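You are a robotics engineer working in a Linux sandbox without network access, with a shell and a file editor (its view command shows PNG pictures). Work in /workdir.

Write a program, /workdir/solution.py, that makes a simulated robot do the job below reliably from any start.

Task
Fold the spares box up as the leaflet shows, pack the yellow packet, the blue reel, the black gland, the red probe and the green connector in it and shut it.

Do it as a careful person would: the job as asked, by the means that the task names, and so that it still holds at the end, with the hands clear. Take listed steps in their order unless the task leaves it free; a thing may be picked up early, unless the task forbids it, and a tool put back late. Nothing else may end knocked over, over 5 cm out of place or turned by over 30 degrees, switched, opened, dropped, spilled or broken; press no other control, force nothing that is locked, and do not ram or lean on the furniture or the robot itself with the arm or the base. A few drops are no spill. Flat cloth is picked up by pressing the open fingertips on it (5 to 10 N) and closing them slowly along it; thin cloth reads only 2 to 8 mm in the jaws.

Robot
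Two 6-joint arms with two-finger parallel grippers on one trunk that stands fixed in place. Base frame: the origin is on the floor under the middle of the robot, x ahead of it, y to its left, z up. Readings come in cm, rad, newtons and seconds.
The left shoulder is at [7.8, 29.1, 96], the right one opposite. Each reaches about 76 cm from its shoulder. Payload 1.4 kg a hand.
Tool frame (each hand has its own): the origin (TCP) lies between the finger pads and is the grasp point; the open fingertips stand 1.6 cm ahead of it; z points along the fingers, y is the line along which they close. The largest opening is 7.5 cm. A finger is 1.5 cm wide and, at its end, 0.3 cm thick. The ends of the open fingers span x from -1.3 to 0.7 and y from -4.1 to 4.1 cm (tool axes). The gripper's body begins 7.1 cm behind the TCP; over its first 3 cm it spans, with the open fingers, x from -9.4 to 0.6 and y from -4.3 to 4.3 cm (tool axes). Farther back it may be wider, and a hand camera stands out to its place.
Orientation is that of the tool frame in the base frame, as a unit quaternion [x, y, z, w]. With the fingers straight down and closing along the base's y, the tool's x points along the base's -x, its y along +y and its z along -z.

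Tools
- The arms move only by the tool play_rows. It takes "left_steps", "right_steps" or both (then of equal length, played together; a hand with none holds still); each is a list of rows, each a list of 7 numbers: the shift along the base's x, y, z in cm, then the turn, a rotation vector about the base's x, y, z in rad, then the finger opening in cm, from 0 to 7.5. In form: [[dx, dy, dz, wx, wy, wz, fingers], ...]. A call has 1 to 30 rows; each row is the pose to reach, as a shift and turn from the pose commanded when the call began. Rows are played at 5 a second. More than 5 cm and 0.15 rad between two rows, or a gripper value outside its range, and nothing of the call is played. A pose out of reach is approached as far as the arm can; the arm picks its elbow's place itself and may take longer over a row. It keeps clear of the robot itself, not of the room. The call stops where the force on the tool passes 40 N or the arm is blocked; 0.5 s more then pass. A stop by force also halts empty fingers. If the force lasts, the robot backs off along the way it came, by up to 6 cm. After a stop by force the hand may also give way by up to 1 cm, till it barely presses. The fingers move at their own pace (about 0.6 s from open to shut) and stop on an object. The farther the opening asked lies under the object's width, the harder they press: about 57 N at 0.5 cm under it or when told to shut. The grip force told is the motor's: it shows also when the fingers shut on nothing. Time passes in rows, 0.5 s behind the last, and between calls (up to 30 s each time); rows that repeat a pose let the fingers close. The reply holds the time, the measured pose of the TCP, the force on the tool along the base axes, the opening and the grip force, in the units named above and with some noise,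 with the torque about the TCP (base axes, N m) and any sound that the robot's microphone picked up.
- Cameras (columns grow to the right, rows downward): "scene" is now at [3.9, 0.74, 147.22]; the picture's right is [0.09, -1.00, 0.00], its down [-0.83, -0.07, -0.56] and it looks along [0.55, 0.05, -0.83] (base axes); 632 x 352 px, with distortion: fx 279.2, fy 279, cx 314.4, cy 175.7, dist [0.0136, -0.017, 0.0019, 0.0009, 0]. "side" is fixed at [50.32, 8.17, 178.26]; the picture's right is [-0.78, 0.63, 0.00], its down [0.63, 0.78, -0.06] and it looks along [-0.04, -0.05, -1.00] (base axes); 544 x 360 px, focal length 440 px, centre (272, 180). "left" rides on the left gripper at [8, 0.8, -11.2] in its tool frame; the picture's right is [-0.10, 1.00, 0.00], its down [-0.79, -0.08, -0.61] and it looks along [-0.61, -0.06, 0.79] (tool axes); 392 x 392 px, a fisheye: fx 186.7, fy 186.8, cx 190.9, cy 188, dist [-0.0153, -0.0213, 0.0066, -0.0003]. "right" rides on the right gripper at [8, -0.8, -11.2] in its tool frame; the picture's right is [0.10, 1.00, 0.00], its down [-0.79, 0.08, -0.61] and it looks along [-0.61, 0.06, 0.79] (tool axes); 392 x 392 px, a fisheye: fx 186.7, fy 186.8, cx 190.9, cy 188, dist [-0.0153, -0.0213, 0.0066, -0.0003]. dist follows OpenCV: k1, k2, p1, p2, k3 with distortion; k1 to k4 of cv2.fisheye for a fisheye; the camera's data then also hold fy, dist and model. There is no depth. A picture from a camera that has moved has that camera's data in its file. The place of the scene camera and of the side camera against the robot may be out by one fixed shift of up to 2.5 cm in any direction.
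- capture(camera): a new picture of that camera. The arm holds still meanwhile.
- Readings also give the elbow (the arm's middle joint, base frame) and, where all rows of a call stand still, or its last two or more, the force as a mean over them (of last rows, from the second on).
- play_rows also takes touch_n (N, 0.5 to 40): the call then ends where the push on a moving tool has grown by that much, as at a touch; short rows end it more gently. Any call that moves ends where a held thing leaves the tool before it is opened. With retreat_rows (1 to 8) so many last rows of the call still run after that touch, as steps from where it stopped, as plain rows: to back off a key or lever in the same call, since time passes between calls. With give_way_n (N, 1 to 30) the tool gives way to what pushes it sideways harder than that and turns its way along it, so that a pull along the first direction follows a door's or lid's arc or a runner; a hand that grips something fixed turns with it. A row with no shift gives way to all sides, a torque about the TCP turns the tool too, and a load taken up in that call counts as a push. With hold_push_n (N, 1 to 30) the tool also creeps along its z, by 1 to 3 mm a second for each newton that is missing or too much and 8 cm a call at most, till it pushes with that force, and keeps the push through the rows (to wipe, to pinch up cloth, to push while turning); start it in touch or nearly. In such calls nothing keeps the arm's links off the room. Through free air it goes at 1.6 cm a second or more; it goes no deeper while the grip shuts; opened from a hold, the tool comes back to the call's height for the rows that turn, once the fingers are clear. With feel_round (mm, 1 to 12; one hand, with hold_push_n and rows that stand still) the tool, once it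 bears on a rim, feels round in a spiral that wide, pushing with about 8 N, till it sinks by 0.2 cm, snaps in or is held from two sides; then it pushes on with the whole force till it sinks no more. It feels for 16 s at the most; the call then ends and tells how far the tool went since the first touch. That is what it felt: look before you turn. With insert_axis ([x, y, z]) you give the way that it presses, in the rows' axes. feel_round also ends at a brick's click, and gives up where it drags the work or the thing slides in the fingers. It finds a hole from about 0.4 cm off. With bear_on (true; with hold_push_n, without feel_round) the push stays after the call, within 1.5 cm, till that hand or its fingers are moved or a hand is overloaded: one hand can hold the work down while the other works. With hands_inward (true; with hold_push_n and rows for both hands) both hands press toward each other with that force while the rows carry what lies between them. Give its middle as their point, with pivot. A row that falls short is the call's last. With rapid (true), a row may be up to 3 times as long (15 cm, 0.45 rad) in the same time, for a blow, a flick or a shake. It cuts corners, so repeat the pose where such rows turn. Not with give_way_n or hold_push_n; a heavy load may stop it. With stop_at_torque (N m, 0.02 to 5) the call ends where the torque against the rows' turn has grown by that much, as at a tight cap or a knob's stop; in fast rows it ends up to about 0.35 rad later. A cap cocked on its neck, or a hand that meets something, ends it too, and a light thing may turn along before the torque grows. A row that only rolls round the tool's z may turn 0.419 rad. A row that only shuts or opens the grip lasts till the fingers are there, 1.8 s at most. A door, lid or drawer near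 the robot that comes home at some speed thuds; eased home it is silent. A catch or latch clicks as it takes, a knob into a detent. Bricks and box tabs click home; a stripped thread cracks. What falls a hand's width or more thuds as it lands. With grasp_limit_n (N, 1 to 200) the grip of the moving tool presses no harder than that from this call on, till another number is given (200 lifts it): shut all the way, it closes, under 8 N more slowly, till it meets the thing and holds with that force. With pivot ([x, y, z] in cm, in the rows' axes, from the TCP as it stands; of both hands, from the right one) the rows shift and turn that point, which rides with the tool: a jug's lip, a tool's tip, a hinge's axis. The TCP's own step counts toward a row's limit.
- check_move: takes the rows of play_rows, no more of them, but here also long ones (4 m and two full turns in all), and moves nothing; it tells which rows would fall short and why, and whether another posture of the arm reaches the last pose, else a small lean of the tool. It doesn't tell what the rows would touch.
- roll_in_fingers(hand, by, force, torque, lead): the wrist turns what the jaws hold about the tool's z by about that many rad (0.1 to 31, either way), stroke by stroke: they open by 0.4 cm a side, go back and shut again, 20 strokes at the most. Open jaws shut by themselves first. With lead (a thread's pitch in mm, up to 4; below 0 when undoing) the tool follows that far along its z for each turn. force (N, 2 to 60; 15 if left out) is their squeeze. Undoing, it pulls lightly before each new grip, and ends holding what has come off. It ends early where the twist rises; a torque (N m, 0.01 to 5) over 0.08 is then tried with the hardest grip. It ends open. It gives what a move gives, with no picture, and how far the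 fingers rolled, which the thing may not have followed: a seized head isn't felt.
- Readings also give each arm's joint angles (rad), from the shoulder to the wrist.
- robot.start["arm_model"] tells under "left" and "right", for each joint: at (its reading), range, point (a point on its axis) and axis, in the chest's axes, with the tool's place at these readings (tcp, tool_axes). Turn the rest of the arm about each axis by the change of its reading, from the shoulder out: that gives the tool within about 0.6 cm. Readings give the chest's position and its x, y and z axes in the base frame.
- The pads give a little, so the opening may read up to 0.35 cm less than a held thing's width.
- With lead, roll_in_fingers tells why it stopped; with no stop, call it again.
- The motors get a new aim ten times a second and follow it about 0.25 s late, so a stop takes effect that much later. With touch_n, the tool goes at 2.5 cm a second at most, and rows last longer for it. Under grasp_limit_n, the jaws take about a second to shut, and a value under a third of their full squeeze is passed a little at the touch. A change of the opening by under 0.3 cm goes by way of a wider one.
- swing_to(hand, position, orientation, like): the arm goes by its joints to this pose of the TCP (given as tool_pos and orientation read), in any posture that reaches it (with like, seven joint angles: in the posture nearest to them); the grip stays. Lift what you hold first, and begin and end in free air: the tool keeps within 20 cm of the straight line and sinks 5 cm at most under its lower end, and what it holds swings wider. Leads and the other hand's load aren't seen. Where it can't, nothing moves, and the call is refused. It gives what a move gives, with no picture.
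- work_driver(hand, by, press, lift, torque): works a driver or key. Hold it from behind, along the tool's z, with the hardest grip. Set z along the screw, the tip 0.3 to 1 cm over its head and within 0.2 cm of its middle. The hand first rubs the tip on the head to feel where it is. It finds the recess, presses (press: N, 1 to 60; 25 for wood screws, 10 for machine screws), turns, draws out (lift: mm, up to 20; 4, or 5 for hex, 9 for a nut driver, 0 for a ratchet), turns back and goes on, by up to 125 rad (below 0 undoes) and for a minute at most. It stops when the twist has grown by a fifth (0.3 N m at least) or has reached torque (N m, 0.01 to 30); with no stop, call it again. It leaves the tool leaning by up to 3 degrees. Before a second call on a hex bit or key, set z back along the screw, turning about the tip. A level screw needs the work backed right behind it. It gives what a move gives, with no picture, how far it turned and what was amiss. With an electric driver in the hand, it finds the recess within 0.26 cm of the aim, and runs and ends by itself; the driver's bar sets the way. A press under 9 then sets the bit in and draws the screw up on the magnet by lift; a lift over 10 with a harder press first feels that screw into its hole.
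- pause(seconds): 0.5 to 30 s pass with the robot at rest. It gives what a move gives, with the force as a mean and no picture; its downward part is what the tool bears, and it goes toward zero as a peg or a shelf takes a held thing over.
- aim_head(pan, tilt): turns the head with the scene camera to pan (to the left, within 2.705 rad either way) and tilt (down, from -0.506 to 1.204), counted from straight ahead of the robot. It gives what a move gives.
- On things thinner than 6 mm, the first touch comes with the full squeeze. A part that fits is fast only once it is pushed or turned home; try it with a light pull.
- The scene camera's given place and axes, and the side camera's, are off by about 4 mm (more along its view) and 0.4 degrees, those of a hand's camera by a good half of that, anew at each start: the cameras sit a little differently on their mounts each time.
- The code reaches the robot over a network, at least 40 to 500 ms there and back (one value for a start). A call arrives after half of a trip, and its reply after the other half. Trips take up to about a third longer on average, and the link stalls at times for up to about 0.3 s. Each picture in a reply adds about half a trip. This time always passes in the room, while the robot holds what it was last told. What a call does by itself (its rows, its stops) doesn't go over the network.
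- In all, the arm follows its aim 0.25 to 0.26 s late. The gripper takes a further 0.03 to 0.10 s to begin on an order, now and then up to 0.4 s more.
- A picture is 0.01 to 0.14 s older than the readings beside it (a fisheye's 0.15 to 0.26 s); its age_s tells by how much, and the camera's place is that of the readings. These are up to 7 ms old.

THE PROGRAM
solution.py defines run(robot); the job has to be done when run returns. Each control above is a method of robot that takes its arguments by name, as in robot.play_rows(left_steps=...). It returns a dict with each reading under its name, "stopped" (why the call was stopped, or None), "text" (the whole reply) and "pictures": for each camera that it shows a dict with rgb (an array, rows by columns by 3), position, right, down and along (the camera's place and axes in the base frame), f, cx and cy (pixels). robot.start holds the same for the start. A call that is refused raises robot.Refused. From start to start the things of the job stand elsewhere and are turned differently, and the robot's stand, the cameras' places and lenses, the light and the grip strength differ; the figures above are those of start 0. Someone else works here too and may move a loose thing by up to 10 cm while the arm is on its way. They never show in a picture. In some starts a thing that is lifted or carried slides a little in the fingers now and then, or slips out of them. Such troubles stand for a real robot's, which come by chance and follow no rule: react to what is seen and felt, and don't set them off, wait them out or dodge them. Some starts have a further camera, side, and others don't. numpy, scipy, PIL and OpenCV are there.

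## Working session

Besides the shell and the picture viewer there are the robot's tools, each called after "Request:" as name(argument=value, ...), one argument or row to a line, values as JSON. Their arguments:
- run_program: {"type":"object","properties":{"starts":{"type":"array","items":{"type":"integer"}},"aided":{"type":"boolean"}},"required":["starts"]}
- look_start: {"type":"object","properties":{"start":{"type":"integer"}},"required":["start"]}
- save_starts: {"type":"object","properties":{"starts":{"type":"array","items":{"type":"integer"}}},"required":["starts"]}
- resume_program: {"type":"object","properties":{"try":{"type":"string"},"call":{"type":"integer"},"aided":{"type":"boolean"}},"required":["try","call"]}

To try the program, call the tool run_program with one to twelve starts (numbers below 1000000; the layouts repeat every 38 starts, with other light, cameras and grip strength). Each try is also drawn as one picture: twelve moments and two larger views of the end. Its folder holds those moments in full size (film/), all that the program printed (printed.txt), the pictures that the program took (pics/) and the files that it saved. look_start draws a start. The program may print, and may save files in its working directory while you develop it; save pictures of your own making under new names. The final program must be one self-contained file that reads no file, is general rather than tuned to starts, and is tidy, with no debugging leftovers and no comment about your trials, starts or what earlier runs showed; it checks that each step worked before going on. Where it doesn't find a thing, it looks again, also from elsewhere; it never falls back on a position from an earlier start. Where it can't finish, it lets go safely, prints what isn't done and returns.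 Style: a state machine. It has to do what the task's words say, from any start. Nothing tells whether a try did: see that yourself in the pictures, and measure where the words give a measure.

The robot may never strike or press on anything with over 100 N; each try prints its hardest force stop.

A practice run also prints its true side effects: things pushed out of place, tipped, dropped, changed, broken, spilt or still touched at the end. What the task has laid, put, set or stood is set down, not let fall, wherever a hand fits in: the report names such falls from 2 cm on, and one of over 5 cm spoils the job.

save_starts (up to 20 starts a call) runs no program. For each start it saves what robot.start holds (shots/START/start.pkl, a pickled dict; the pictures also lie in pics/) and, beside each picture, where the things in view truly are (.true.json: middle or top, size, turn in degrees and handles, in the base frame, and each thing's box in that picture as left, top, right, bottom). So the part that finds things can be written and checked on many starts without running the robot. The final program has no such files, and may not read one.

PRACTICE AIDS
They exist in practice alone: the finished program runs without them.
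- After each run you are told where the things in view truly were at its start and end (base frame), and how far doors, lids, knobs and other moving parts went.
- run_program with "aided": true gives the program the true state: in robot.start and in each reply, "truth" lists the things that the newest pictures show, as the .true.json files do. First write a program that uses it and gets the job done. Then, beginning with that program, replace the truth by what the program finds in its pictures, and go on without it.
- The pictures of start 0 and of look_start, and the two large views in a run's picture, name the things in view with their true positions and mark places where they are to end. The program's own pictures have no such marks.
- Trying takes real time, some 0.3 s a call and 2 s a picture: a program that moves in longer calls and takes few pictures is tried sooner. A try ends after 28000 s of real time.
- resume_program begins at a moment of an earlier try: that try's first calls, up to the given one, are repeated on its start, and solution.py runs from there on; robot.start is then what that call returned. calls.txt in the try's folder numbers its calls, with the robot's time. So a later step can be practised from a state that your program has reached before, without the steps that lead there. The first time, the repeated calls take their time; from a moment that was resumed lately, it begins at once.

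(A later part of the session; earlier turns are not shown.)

```bash
cd /workdir && wc p/* && cat build.sh mk.sh x1.py
```

```text
   121    385   2881 p/1_geo.py
   402   2410  20155 p/2_arm.py
   133    753   6217 p/3_box.py
    74    604   4306 p/45_parts.py
   227   1561  11842 p/4_see.py
    61    324   3129 p/5_cal.py
   179   1126   9296 p/6_bench.py
   460   3426  26465 p/7_hands.py
   365   1905  17507 p/8_job.py
  2022  12494 101798 total
#!/bin/sh
cd /workdir/p && cat 1_geo.py 2_arm.py 3_box.py 4_see.py 45_parts.py 5_cal.py 6_bench.py 7_hands.py 8_job.py > /workdir/src/final.py
#!/bin/sh
# mk.sh NAME [extra.py]: snapshot the sources and write a dev solution.py
cd /workdir && ./build.sh && mkdir -p snap/$1 && cp src/final.py snap/$1/ && sed "s#/workdir/src#/workdir/snap/$1#" src/devjob.py > snap/$1/devjob.py
{ echo "import sys; sys.path.insert(0,'/workdir/snap/$1')"; echo "from devjob import *"; [ -n "$2" ] && cat $2; echo "def run(robot): main(robot)"; } > solution.py
D.cache=True
N=('back wall','lid','flap','left wing','right wing','front wall')
F=('front wall','wall top','inner wall','left side','right side','left front ear','right front ear')
def note(s,tag):
    front=tag.split()[0] in ('rolled','down','squeezed','relaxed','pressed','eased','let')
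    who=s.lid_arm if tag in('pressed','astride','home','released') else s.front_arm
    snap(tag+' '+str(s.fingertips(who)),F if front else N,cams=(None,s.lid_arm if front else s.front_arm))
Hands.note=note
```

```bash
cd /workdir && cat p/7_hands*
```

```text
# ------------------------------------------------------------------ handling

def along_panels(*steps, outside=0.0):
    """The point reached from the back wall's hinge by steps of (fold, length), then that far outside the last panel."""
    point, slope = vec(0, 7.15, CARD / 2), 0
    for fold, length in steps:
        slope += fold
        point = point + length * vec(0, cosd(slope), sind(slope))
    return point + outside * vec(0, sind(slope), -cosd(slope))


WALL = 86       # the back wall's angle while the wings hook on the ears
# The lid's way up: the back wall's angle, the lid's, how far from the lid's hinge it is pushed and how hard.
SWING = ((25, 8, 12, 1), (38, 12, 12, 1), (50, 15, 12, 1), (65, 22, 10, 1.5), (78, 30, 8, 2), (85, 40, 6.3, 2.5),
         (87, 50, 6, 3), (WALL, 57, 6, 3))
# The tilts and forces with which the hand tries, in turn, to get a flat panel's edge off the table.
STROKES = ((-3.3, 20.5), (-3.3, 19), (-4.3, 19), (-2.8, 21.5), (-3.8, 17))


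class Hands:
    """What the hands do to the box and the parts. Points and directions are in the box frame."""

    def __init__(self, bench):
        self.bench, self.rig = bench, bench.rig
        self.sense = bench.sense
        self.front_arm, self.lid_arm = self.rig.arms[::int(self.sense)]

    @property
    def box(self):
        return self.bench.box

    def own_end(self, arm):
        return -Y if arm is self.front_arm else Y

    def inward(self, arm, tilt):
        """Fingers closing across the box and the hand leaning toward its own end, away from the other hand."""
        return facing(-bearing(self.own_end(arm)), tilt)

    def hold_down(self, arm, y, tilt=30):
        arm.press(self.box.way((0, y, CARD), self.inward(arm, tilt), 0, -20 * Z, vec(0.6, 0, TIP[2])))

    def drag(self, goal):
        """Slides the box to the goal under the fingertips of both hands."""
        boxes = [self.box.changed(blend(self.box.pose, goal, share)) for share in np.linspace(0, 1, 5)]
        angles, paths = self.box.angles, {}
        front_spots = (-3,) if max(angles.values()) > 60 else (-10, -4) if angles['wall top'] > 5 else (-15, -10, -4)
        for arm, spots in ((self.front_arm, front_spots), (self.lid_arm, (22, 17))):
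            def plan(y, tilt):
                points = [apply(box.pose, (0, y, CARD)) for box in boxes]
                R = facing(bearing(points[2] - arm.chain.shoulder), tilt)
                push = 8 * (0.55 * unit(points[-1] - points[0]) - Z)
                return [Way.to(points[0], R, 0, -8 * Z), *(Way.to(point, R, 0, push) for point in points[1:])]

            paths[arm] = arm.plan(plan, [(y, tilt) for tilt in (10, 20, 30, 40) for y in spots], 2)
            arm.travel(paths[arm][0].moved(6 * Z))
        self.rig.move({arm: [path[0].moved(Z)] for arm, path in paths.items()})
        self.rig.move({arm: [path[0].moved(-0.5 * Z), path[0]] for arm, path in paths.items()}, 0.5, grasp_limit_n=200)
        self.bench.box = boxes[2]
        self.rig.move(paths, 1.2, hold=1)
        ends = {arm: path[-1] for arm, path in paths.items()}
        for _ in range(3):
            lags = {arm: (path[-1].point - apply(arm.pose(path[-1].push), TIP)) * (1, 1, 0) for arm, path in paths.items()}
            if max(map(norm, lags.values())) < 0.3:
                break
            ends = {arm: replace(end, pose=pose(None, np.clip(lags[arm], -1, 1)) @ end.pose) for arm, end in ends.items()}
            self.rig.move({arm: [end] for arm, end in ends.items()}, 0.6, hold=1)
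        self.rig.move({arm: [Way(arm.pose()).moved(Z * z) for z in (0, 0.6, 1.5, 6)] for arm in paths})
        self.bench.box = boxes[-1]

    def pinch_up(self, arm, name, start, attempt):
        """Starts a crease: one fingertip holds the card down inside it while the other lifts the panel by its edge."""
        panel, flat, top = PANELS[name], start < (8 if name == 'wall top' else 13), 39 if name == 'wall top' else 48
        out, length = vec(*panel.out), panel.length
        edge = length * cosd(max(0, start - 6))
        inside = min(1.0 if name == 'wall top' else 0.8 if flat else 1.5, 6.7 - edge)
        wide, (level, force) = inside + edge + 0.75, STROKES[attempt % len(STROKES)]
        if not flat:
            level, force = -1.5, min(force, 19)

        def poser(sign, lean, along):
            def way(tilt, gap, force=0, x=0, z=0, order=None):
                R = tool_axes(out * sind(tilt) - Z * cosd(tilt), sign * out) @ turn(Y, lean * max(tilt, 0) / top)
                point = panel.hinge + out * (x - inside) + np.cross(Z, out) * along + Z * (z + CARD / 2)
                inner_tip = vec(TIP[0] - 0.55 * np.sign(lean), -sign * (gap / 2 + 0.15), TIP[2])
                return self.box.way(point, R, gap if order is None else order, -force * Z, inner_tip)
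            return way

        def plan(*option):
            way = poser(*option)
            return [way(0, 7, z=6), way(level, 7, force), way(25, 5, 16), way(top, 4, 12), way(top, 4, z=2)]

        shifts = (0, -1.5, 1.5) if 'wing' in name else (0, -2, 2, -4, 4)
        options = sorted(product((1, -1), (0, -10, 10, -20, 20), shifts), key=lambda o: abs(o[1]) + 1.7 * abs(o[2]))
        way = poser(*arm.choose(plan, options, 2)[0])
        arm.travel(way(level, wide, z=6))
        arm.go(way(level, wide, z=3.2))
        arm.settle(way(level, wide, z=0.9))
        landing = way(level, wide, z=-0.6)
        arm.go(landing, step=0.5, hold=1)
        error = (apply(arm.pose(-3 * Z), landing.at) - way(level, wide).point) @ self.box.pose[:3, :3]
        way = partial(way, x=error @ out, z=error[2] - 0.12 * flat)
        arm.go(way(level, wide, force), step=0.6)

        def span(tilt, fold, inside=inside):
            if fold > 90 + tilt:
                return inside * sind(fold) / sind(fold - tilt)
            return inside * cosd(tilt) + length * cosd(fold - tilt) - 0.15

        shut = inside + length - 1.2 if flat else 0
        arm.go(way(level, span(level, start), force, order=shut), hold=3, grasp_limit_n=7)
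        if flat:
            tilts = (*np.arange(level + 0.3, 0, 0.32), 0, 1, 2, 3.5)
            arm.go(*(way(tilt, span(0, 0) - 0.15, force, order=shut) for tilt in tilts))
        gap = arm.gap
        arm.go(way(3.5 * flat, gap, force, order=shut), grasp_limit_n=11)
        inside_now = max(0, gap + 0.15 - length * cosd(start))
        ahead = bearing((inside_now + length * cosd(start), length * sind(start))) - level
        ways = []
        for tilt in np.linspace(3.5, top, 9)[1:]:
            fold = tilt + ahead + np.degrees(np.arcsin(min(1, inside_now * sind(tilt + ahead) / length)))
            ways.append(way(tilt, span(tilt, fold, inside_now), np.interp(tilt, (10, 50), (force, 11.5)), order=0.8 * shut))
        arm.go(*ways[:-1], arm.eased(ways[-1]), step=4, hold=1)
        gap, arm.trim = arm.gap, np.zeros(6)
        tip = apply(arm.pose(), way(top, gap).at) - way(top, gap, x=0).point
        way, wide = partial(way, x=tip @ self.box.pose[:3, :3] @ out), min(WIDE, max(gap + 1, 3 + inside))
        arm.go(way(top, gap, 3, order=gap + 0.5), way(top, wide, z=0.5), way(top / 2, wide, z=2.7), way(top / 2, wide, z=7))

    def bear_on(self, panel, hinge, fold, R, moment):
        """The waypoint at which the shut fingers bear on a panel's outside, folded that far, with that moment in N cm."""
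        out = vec(*panel.out)
        radial, normal = out * cosd(fold) + Z * sind(fold), Z * cosd(fold) - out * sind(fold)
        edge, corners = hinge + radial * panel.length, FINGERS[:32] @ R.T
        if fold > 90:
            point = edge - radial * 1.3 - normal * ((corners @ normal).max() + CARD / 2)
            return self.box.way(point, R, 0, normal * moment / (panel.length - 1.3))
        depth = min(1.3, edge[2] - 0.45)
        corners = corners[corners[:, 2] <= depth + 0.1]
        point = edge - Z * depth + out * (((corners - Z * depth) @ normal).max() + CARD / 2) / sind(fold)
        slope = min(90 - fold, 30)
        lever = (panel.length - 1.3 * (fold / 90) ** 4) * sind(fold + slope)
        return self.box.way(point, R, 0, (Z * sind(slope) - out * cosd(slope)) * moment / lever)

    def push_over(self, arm, name, top, moment, force=0):
        """Folds a started panel to that angle, from where it springs back. Beyond 135 degrees it is pressed down."""
        panel, start = PANELS[name], max(15, self.box.angles[name])
        out = vec(*panel.out)
        away = self.own_end(arm) * abs(out[0]) + self.sense * X * abs(out[1])
        hinge = panel.hinge + away * (3 if 'side' in name else 0.5)
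        outward, aside = np.array([out, self.own_end(arm)]) @ self.box.pose[:3, :3].T
        steep = min(top, 135)

        def turned(tilt, lean, roll):
            R = tool_axes(-Z - out * np.tan(np.radians(tilt)) - away * np.tan(np.radians(lean)), np.cross(out, Z))
            return R @ turn(Z, roll)

        def plan(*option):
            at = partial(self.bear_on, panel, hinge, R=turned(*option))
            ways = [at(fold, moment=moment * min(1, (fold - start + 5) / 40) * (0.5 + fold / 260))
                    for fold in np.linspace(start, steep, 10)]
            down = force * unit(-Z - outward * np.tan(np.radians(90 - top / 2)))
            ways += [replace(at(135 + (top - 135) * share, moment=0), push=ways[9].push * (1 - share) + down * share)
                     for share in (0.5, 1) if force]
            back = [at(steep, moment=0.6 * moment)]
            back += [at(fold, moment=0).moved(0.3 * Z) for fold in np.linspace(steep, 0.57 * top - 3, 4)[1:]]
            return [ways[0].moved(1.5 * outward + Z * z) for z in (8, 0.7, 0)] + ways + back + [back[-1].moved(5 * Z + outward + 3 * aside)]

        if out[0]:
            options = sorted(product((0, 10, -10), (18, 28, 8), range(-150, 181, 30)),
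                             key=lambda o: abs(abs(o[2]) - 90) / 30 + abs(o[0] - 4) / 10 + abs(o[1] - 20) / 12)
        else:
            options = product((25, 12, 0), (0, 15, 30), (90, -90))
        options = [option for option in options if (FINGERS[:32] @ turned(*option).T @ -out).max() < 1.25]
        ways = [arm.eased(way) for way in arm.plan(plan, options, 0.9)]
        arm.travel(ways[0])
        arm.settle(ways[1])
        if force:
            arm.go(*ways[2:-5], step=1, hold=2)
            self.rig.pause(8)
        else:
            arm.go(*ways[2:-5], step=1)
            arm.settle(ways[-6], 0.1)
        arm.trim = np.zeros(6)
        arm.go(*ways[-5:], step=1.5)

    def fold_ear(self, arm, name):
        """Swings an ear in with the fingertips and then squeezes it against its side."""
        sx, sy = np.sign(PANELS[name].hinge[:2])
        out, start = sx * X, min(self.box.angles[name], 60)
        outer = -np.sign(self.inward(arm, 0)[:, 1] @ out)

        def turned(lean, tilt, roll):
            R = turn(np.cross(out, Z), -tilt) @ self.inward(arm, lean)
            return R @ turn(Z, roll * np.sign(-R[:, 1] @ out))

        def overhang(option):
            return (FINGERS[:72] @ turned(*option[:3]).T @ -out).max()

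        def plan(lean, tilt, roll, last_tilt):
            def swing(fold, radius, off, gap=0, push=1.5, up=0):
                share = np.clip((fold - 35) / 55, 0, 1)
                radial, normal = vec(-sx * sind(fold), sy * cosd(fold), 0), vec(sx * cosd(fold), sy * sind(fold), 0)
                return self.box.way(vec(9.15 * sx, 6.83 * sy, 1.2 + share + up) + radial * radius + normal * off,
                                    turned(lean, tilt + (last_tilt - tilt) * share, roll * (1 - share)), gap,
                                    -normal * push, TIP + Y * outer * gap / 2)

            def astride(gap, y, x=0, up=0):
                return self.box.way((sx * (9.45 - gap / 2 - x), sy * y, 2.2 + up), turned(lean, last_tilt, 0), gap)

            return [swing(start, 4.7, 2.4, 0, 0, 5.5), swing(start, 4.7, 2.4, 0, 0),
                    *(swing(fold, np.interp(fold, (0, 50), (4.8, 4.4)), 0.7) for fold in np.linspace(start, max(start, 50), 5)),
                    swing(70, 4.2, 0.8, 3), swing(90, 4.1, 1, 5.7), swing(110, 4.1, 0.8, 5.3), swing(130, 4, 0.6, 3.9),
                    astride(2.6, 3.8), astride(0.9, 3.5),
                    astride(0.9, 3.5, 0.6), astride(2.2, 3.8, 0.7), astride(3.3, 4.8, 0.7), astride(3.8, 6.2, 0.7),
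                    astride(3.8, 7.5, 0.6), astride(3.8, 8.8, 0.3), astride(3.8, 9, 0, 4.5)]

        options = [option for option in product((30, 22), (20, 12, 5, -3), (0, 30, 60, 90), (0, -8, 8))
                   if overhang(option) < 0.8 and (option[0] == 30 or option[1] == 20)]
        options.sort(key=lambda option: max(overhang(option), 0.62) + option[2] / 3000 + abs(option[3]) / 100)
        ways = arm.plan(plan, options, 1.2)
        arm.travel(ways[0])
        arm.settle(ways[1])
        arm.go(*ways[2:13], step=1.3, hold=6, ramp=True, grasp_limit_n=25)
        arm.go(*ways[13:], step=1.5, ramp=True)

    def at_front(self, y, z, tilt=0, gap=0, push=(0, 0, 0), x=4):
        """A waypoint of the inner fingertip at the front wall, the hand leaning toward the robot."""
        R = tool_axes(Y * sind(tilt) - Z * cosd(tilt), -self.sense * Y) @ turn(Y, -25)
        return self.box.way((x * self.sense, y, z), R, gap, push, TIP - Y * self.sense * (gap / 2 + 0.15))

    def fingertips(self, arm):
        return apply(inverse(self.box.pose) @ arm.pose(), TIP)

    def roll_front(self):
        """Raises the front wall and rolls the inner wall over the ears, ending with both between the pads."""
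        arm, way = self.front_arm, self.at_front
        # A wall that has sprung back half rolled no longer draws itself upright: the outer finger has to be closer.
        closer = 0.4 * (self.box.angles['front wall'] > 20)
        if closer:
            arm.travel(way(-12.5, 13, 35, 3.4))
            ways = [way(-12.5, 7.5, 35, 3.4), way(-5.5, 7.8, 35, 3.4, 2 * Y), way(-4.4, 7.2, 35, 3.9, (0, 2, -1))]
        else:
            arm.travel(way(-20, 6, 35))
            arm.go(way(-19.5, 0.7, 35), step=1.5, hold=1)
            ways = [way(-16.5, 0.7, 35)]
            ways += [way(-7.15 - reach * cosd(fold), 0.14 + reach * sind(fold), 35, gap, vec(0, sind(fold), cosd(fold)) * 1.5)
                     for fold, reach, gap in ((15, 8.8, 0), (30, 8.5, 0), (45, 8.2, 0), (60, 8, 1.5), (75, 8, 2.5), (90, 8, 3.5))]
            ways += [way(-5.5, 7.8, 35, 4.6, (0, 2, -0.5)), way(-4.6, 7.2, 35, 5.4, (0, 1.3, -2.5))]
        ways += [way(y, z, tilt, gap - closer, (0, 2.5 * closer, -force)) for y, z, tilt, gap, force in
                 ((-3.5, 6.4, 35, 5.15, 4.5), (-3.45, 5.4, 33, 5, 6), (-3.45, 4.5, 26, 4.6, 7), (-3.55, 3.55, 17, 4.1, 7))]
        arm.follow(*ways, step=1.2, ramp=True, hold=1, grasp_limit_n=200)
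        self.note('rolled')
        for inward, down in ((0, 8), (-3, 12), (3, 12), (-5, 16), (4, 16), (-5, 17.5), (4, 17.5)):
            arm.follow(way(-3.6, 2.4, 8, 3.75, (0, inward, -down)), step=1, hold=1)
            if self.fingertips(arm)[2] < 2.8:
                break
        self.note(f'down {inward} {down}')
        arm.follow(way(-4.7, 1.6, -2, 2.6, -3.5 * Z), step=1.2, ramp=True)

    def lock_front(self):
        """Squeezes the inner wall's foot up to the slots, has the other hand press it down into them and lets go."""
        arm, presser, way, back = self.front_arm, self.lid_arm, self.at_front, self.box.pose[:3, 1]
        if arm.gap < 4.3:
            for tilt, gap in ((-8, 1.7), (0, 1.1)):
                arm.follow(replace(way(-6.05, 1.15, tilt, gap), gap=0), step=0.5, hold=4)
            self.note('squeezed')
        if (width := arm.gap) < 1.2 and self.rig.clicks < 2:
            arm.follow(way(-6.25, 1.15, 0, width), hold=4)
            presser.leave(0.8 * Z + back, 1.5 * Z + 4 * back, 9 * Z + 6 * back)
            middle = apply(inverse(self.box.pose) @ arm.pose(), TIP - 4.8 * Z)[1]

            def plan(x, tilt, lean, azimuth):
                ridge = self.box.way((x * self.sense, middle + 0.55, 5.55), facing(azimuth * self.sense - 90, tilt, lean * self.sense),
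                                     0, (0, -2.5, -18), vec(-0.4, 0, TIP[2]))
                return [ridge.moved(8 * Z), ridge]

            presser.press(presser.plan(plan, product((-7.5, -6.5), (28, 33), (10, 18, 0), (-25, -10)), 2)[1])
            self.note('pressed')
            # The pads ease off until the inner wall slides down between them.
            for extra, force in ((0, 12), (0.35, 8), (0.7, 0)):
                arm.follow(way(-6.25 + extra / 2, 1.0, 0, width + extra, -force * Z), step=0.8, hold=3)
                if self.rig.clicks >= 2:
                    break
            self.note(f'eased {extra}')
        for x, z in ((4, 2), (4, 2), (4.3, 2.6), (7, 9)):
            arm.follow(way(-3.5, z, 0, 6.5, x=x), step=2)
        self.note('let go')

    def press_wall_top(self):
        """Drives the inner wall's tabs home from above."""
        self.front_arm.press(self.at_front(-6.45, 5.55, 5, push=-25 * Z, x=0))
        self.front_arm.rise()

    def behind(self, point, tilt, push=(0, 0, 0), gap=0):
        """A waypoint of the lid hand's leading fingertip, the hand leaning away from the box."""
        R = tool_axes(-Y * sind(tilt) - Z * cosd(tilt), -self.sense * Y) @ turn(Y, -18)
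        return self.box.way(point, R, gap, push, TIP + Y * self.sense * (gap / 2 + 0.15))

    def lift_lid(self):
        """Takes the flap between the pads and lifts the lid by it, so that it springs back clear of the table."""
        arm, angles = self.lid_arm, self.box.angles

        def way(wall, lid, gap=0.0, along=1.7, force=0.0):
            flap = angles['flap'] - wall / 8
            R = self.behind(np.zeros(3), 90 - wall - lid - flap).pose[:3, :3]
            push = self.box.pose[:3, :3] @ vec(0, -sind(wall + lid), cosd(wall + lid)) * force
            return Way.to(apply(self.box.pose, along_panels((wall, 5.12), (lid, 13.3), (flap, along))), R, gap, push)

        start = max(0, angles['back wall']), max(0, angles['lid'])
        arm.travel(way(*start, 3.2, 8))
        arm.settle(way(*start, 3.2, 5.5))
        arm.go(way(*start, 3.2), step=1.2, hold=1)
        arm.grip(0, hold=4, grasp_limit_n=20)
        folds = [fold for fold in ((10, 4), (22, 9), (35, 14), (48, 20)) if sum(fold) > sum(start)]
        arm.follow(*(way(*fold, force=1.5) for fold in folds), step=1.5, hold=8)
        arm.follow(way(35, 14, force=1), way(22, 8), step=1.5)
        arm.go(way(20, 7, 3.2), way(20, 7, 3.2, 8), step=1.5)

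    def on_lid(self, wall, lid, along, force):
        """The waypoint at which the lid hand bears on the lid's outside, that far from its hinge."""
        slope = wall + lid
        point = along_panels((wall, 5.12), (lid, along), outside=np.interp(slope, (30, 70), (0.8, 0.2)))
        return self.behind(point, np.interp(slope, (30, 90, 150), (48, 42, 32)), force * vec(0, -sind(slope), cosd(slope)))

    def astride_lid(self, lid, moment=0.0, backing=0.0, along=6.0):
        """The waypoint at which one fingertip holds the lid at that angle, against its crease and that moment in N cm,
        while the other one backs the upright wall with that force."""
        moment += np.clip(0.5 * (lid - self.box.angles['lid']), 0, 0.26 * lid)
        tip = along_panels((WALL, 5.12), (lid, along), outside=0.2)
        spread = tip - along_panels((WALL, 4.75 - along / 10), outside=0.2)
        push = max(0.3, moment / along) * vec(0, -sind(WALL + lid), cosd(WALL + lid)) - backing * Y
        return replace(self.behind(tip, 180 - bearing(spread[1:]), push, norm(spread) - 0.15), at=TIP)

    def on_flap(self, lid, flap, along, force, off=0.0):
        """The waypoint at which the front hand bears on the flap's outside while the back wall stands."""
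        slope = WALL + lid + flap
        _, y, z = along_panels((WALL, 5.12), (lid, 13.3), (flap, along), outside=0.2 + off)
        return self.at_front(y, z, 42, 0, force * vec(0, -sind(slope), cosd(slope)), x=0)

    def swing_lid(self, folds):
        """Sets the lid hand behind the lid and pushes it up through these stations of on_lid."""
        pusher, back = self.lid_arm, self.box.pose[:3, 1]
        wall, lid = self.box.angles['back wall'], self.box.angles['lid']
        start = self.on_lid(wall, lid, folds[0][2], 0)
        pusher.travel(start.moved(5 * back + 6 * Z))
        pusher.follow(start.moved(4 * back), start, *(self.on_lid(*fold) for fold in folds if sum(fold[:2]) > wall + lid),
                      step=1.5, grasp_limit_n=200)

    def raise_lid(self):
        """Stands the back wall and the lid up, and lets them spring back."""
        self.swing_lid(SWING[:5])
        self.rig.pause(3)
        last = self.on_lid(30, 6, 12, 0)
        self.lid_arm.go(self.on_lid(65, 22, 10, 1), self.on_lid(48, 14, 12, 0), last, last.moved(4 * self.box.pose[:3, 1]),
                        last.moved(5 * self.box.pose[:3, 1] + 6 * Z), step=2)

    def lower_lid(self):
        """Swings the lid over until the wings are in and the flap hangs before the front wall, and holds it there."""
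        holder, pusher, rest = self.front_arm, self.lid_arm, self.box.angles['lid']
        holder.press(self.at_front(-6.3, 5.45, 50, push=(0, 1, -9), x=0))
        # A lid that has been down before is slack: only a push next to its hinge stands the back wall up.
        folds = SWING if rest < 28 else [(wall, min(rest + wall / 7, 64), 1.6, wall / 18) for wall in (55, 70, 80, WALL)]
        self.swing_lid(folds)
        _, lid, along, force = folds[-1]
        tip, normal = along_panels((WALL, 5.12), (lid, along), outside=0.2), vec(0, -sind(WALL + lid), cosd(WALL + lid))
        pusher.follow(self.behind(tip, 177 - WALL - lid, force * normal, along + 1.4),
                      self.astride_lid(lid, backing=1.5, along=along), self.astride_lid(58, backing=2), step=0.7, ramp=True)
        self.note('astride')
        holder.trim, holder.pressing = np.zeros(6), None
        holder.follow(*(self.at_front(y, z, 50, x=0) for y, z in ((-6.3, 5.9), (-7.5, 6.5), (-11.5, 8), (-12, 14))), step=1.5)
        pusher.settle(self.astride_lid(62, backing=1), 0.06)

    def tuck_flap(self):
        """Bends the flap in over the front wall while the lid comes down, and presses the lid home."""
        tucker, pusher, rest = self.front_arm, self.lid_arm, self.box.angles['flap']
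        tucker.go(self.on_flap(62, rest, 3.0, 0, off=3))
        tucker.settle(self.on_flap(62, rest, 3.0, 0, off=1.5))
        self.note('ready')

        def both(lid, flap, along, extra=0.0):
            force = 0.36 * (flap - rest + 3) / along
            return {tucker: self.on_flap(lid, flap, along, force),
                    pusher: self.astride_lid(lid, extra - force * (along + 13.3 * cosd(flap)), -force * sind(WALL + lid + flap))}

        def play(*steps):
            self.rig.move({arm: [both(*step)[arm] for step in steps] for arm in (tucker, pusher)}, 0.6, hold=1)

        play(*((62, flap, np.interp(flap, (50, 105), (3.1, 2.8))) for flap in np.linspace(rest, 102, 7)))
        self.note('swept')
        self.rig.settle(both(63, 104, 2.8), 0.08)
        self.note('settled')
        play((68, 104, 2.8), (73, 103, 2.8))
        self.note('above')
        play((77, 101, 2.7, 5), (81, 98, 2.1, 20))
        self.note('entered')
        tucker.trim = np.zeros(6)
        self.rig.move({tucker: [self.at_front(y, z, 42, x=0) for y, z in ((-6.3, 6.4), (-8, 7.2), (-11, 10))],
                       pusher: [self.astride_lid(85, 25, 3)]}, 0.7)
        self.note('released')
        pusher.trim = np.zeros(6)
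        pusher.follow(self.astride_lid(95, 60, 4), step=0.5, hold=4)
        self.note('home')
        pusher.leave(0.3 * Z + 0.6 * self.box.pose[:3, 1], 2 * Z + self.box.pose[:3, 1], 8 * Z + 2 * self.box.pose[:3, 1])

    def note(self, tag):
        pass

    @staticmethod
    def grasp(part, place, heading, tilt):
        """The waypoints from which a part is looked at and at which the open fingers stand round it.
        The heading is counted from its length."""
        width = part.size[0] if part.round else abs(cosd(heading)) * part.size[1] + abs(sind(heading)) * part.size[0]
        R, slant = place[:3, :3] @ facing(heading, tilt), 0.6 * abs(sind(tilt))
        way = Way.to(apply(place, Z * (0.4 + slant)) + R[:, 2] * slant, R, min(WIDE, width + 2.2))
        return [way.moved(5 * Z - 6 * R[:, 2], WIDE), way]

    def pick(self, arm, part, grip):
        """Looks at a part from close by and takes it up. Tells whether it is in the fingers."""
        for _ in range(2):
            expected = self.bench.places[part]
            above, way = self.grasp(part, expected, *grip)
            arm.travel(above)
            arm.go(above, hold=1)
            if not self.bench.locate(part, arm):
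                return False
            above, way = self.grasp(part, self.bench.places[part], *grip)
            if arm.margin([above, way]) < 0:
                return False
            if norm(self.bench.places[part][:3, 3] - expected[:3, 3]) < 3:
                break
        arm.settle(way.moved(3 * Z))
        arm.go(way, step=1.2)
        arm.grip(0, hold=4, grasp_limit_n=30)
        arm.load = way
        return self.carry(arm, partial(arm.go, way.moved(3 * Z, 0), step=1.5))

    @staticmethod
    def carry(arm, move):
        """Makes a move with a part, going on if it only shifts in the fingers. Tells whether it is still held."""
        for _ in range(4):
            if arm.gap < 0.6 or move() is None:
                break
            arm.grip(0, hold=3)
        if arm.gap < 0.6:
            arm.load = None
        return arm.load is not None

    def put(self, arm, way):
        """Carries the part just above what is in its path and sets it down. Tells whether it was held till then."""
        surface, path = self.box.surface(), np.linspace(apply(arm.pose(), TIP), way.point, 20)
        height = surface[cdist(surface[:, :2], path[:, :2]).min(1) < 9, 2].max(initial=TABLE + 2) + 2.5
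        moves = (partial(arm.travel, way.moved(Z * (height - way.point[2]), 0), height),
                 partial(arm.settle, way.moved(2.6 * Z, 0)), partial(arm.go, way.moved(-0.1 * Z, 0), step=0.8, hold=1))
        if not all(self.carry(arm, move) for move in moves):
            return False
        gap, arm.load = arm.gap + 1, None
        arm.grip(gap, hold=2)
        arm.go(way.moved(Z * 3, gap), way.moved(Z * 8, gap), step=2)
        return True
```

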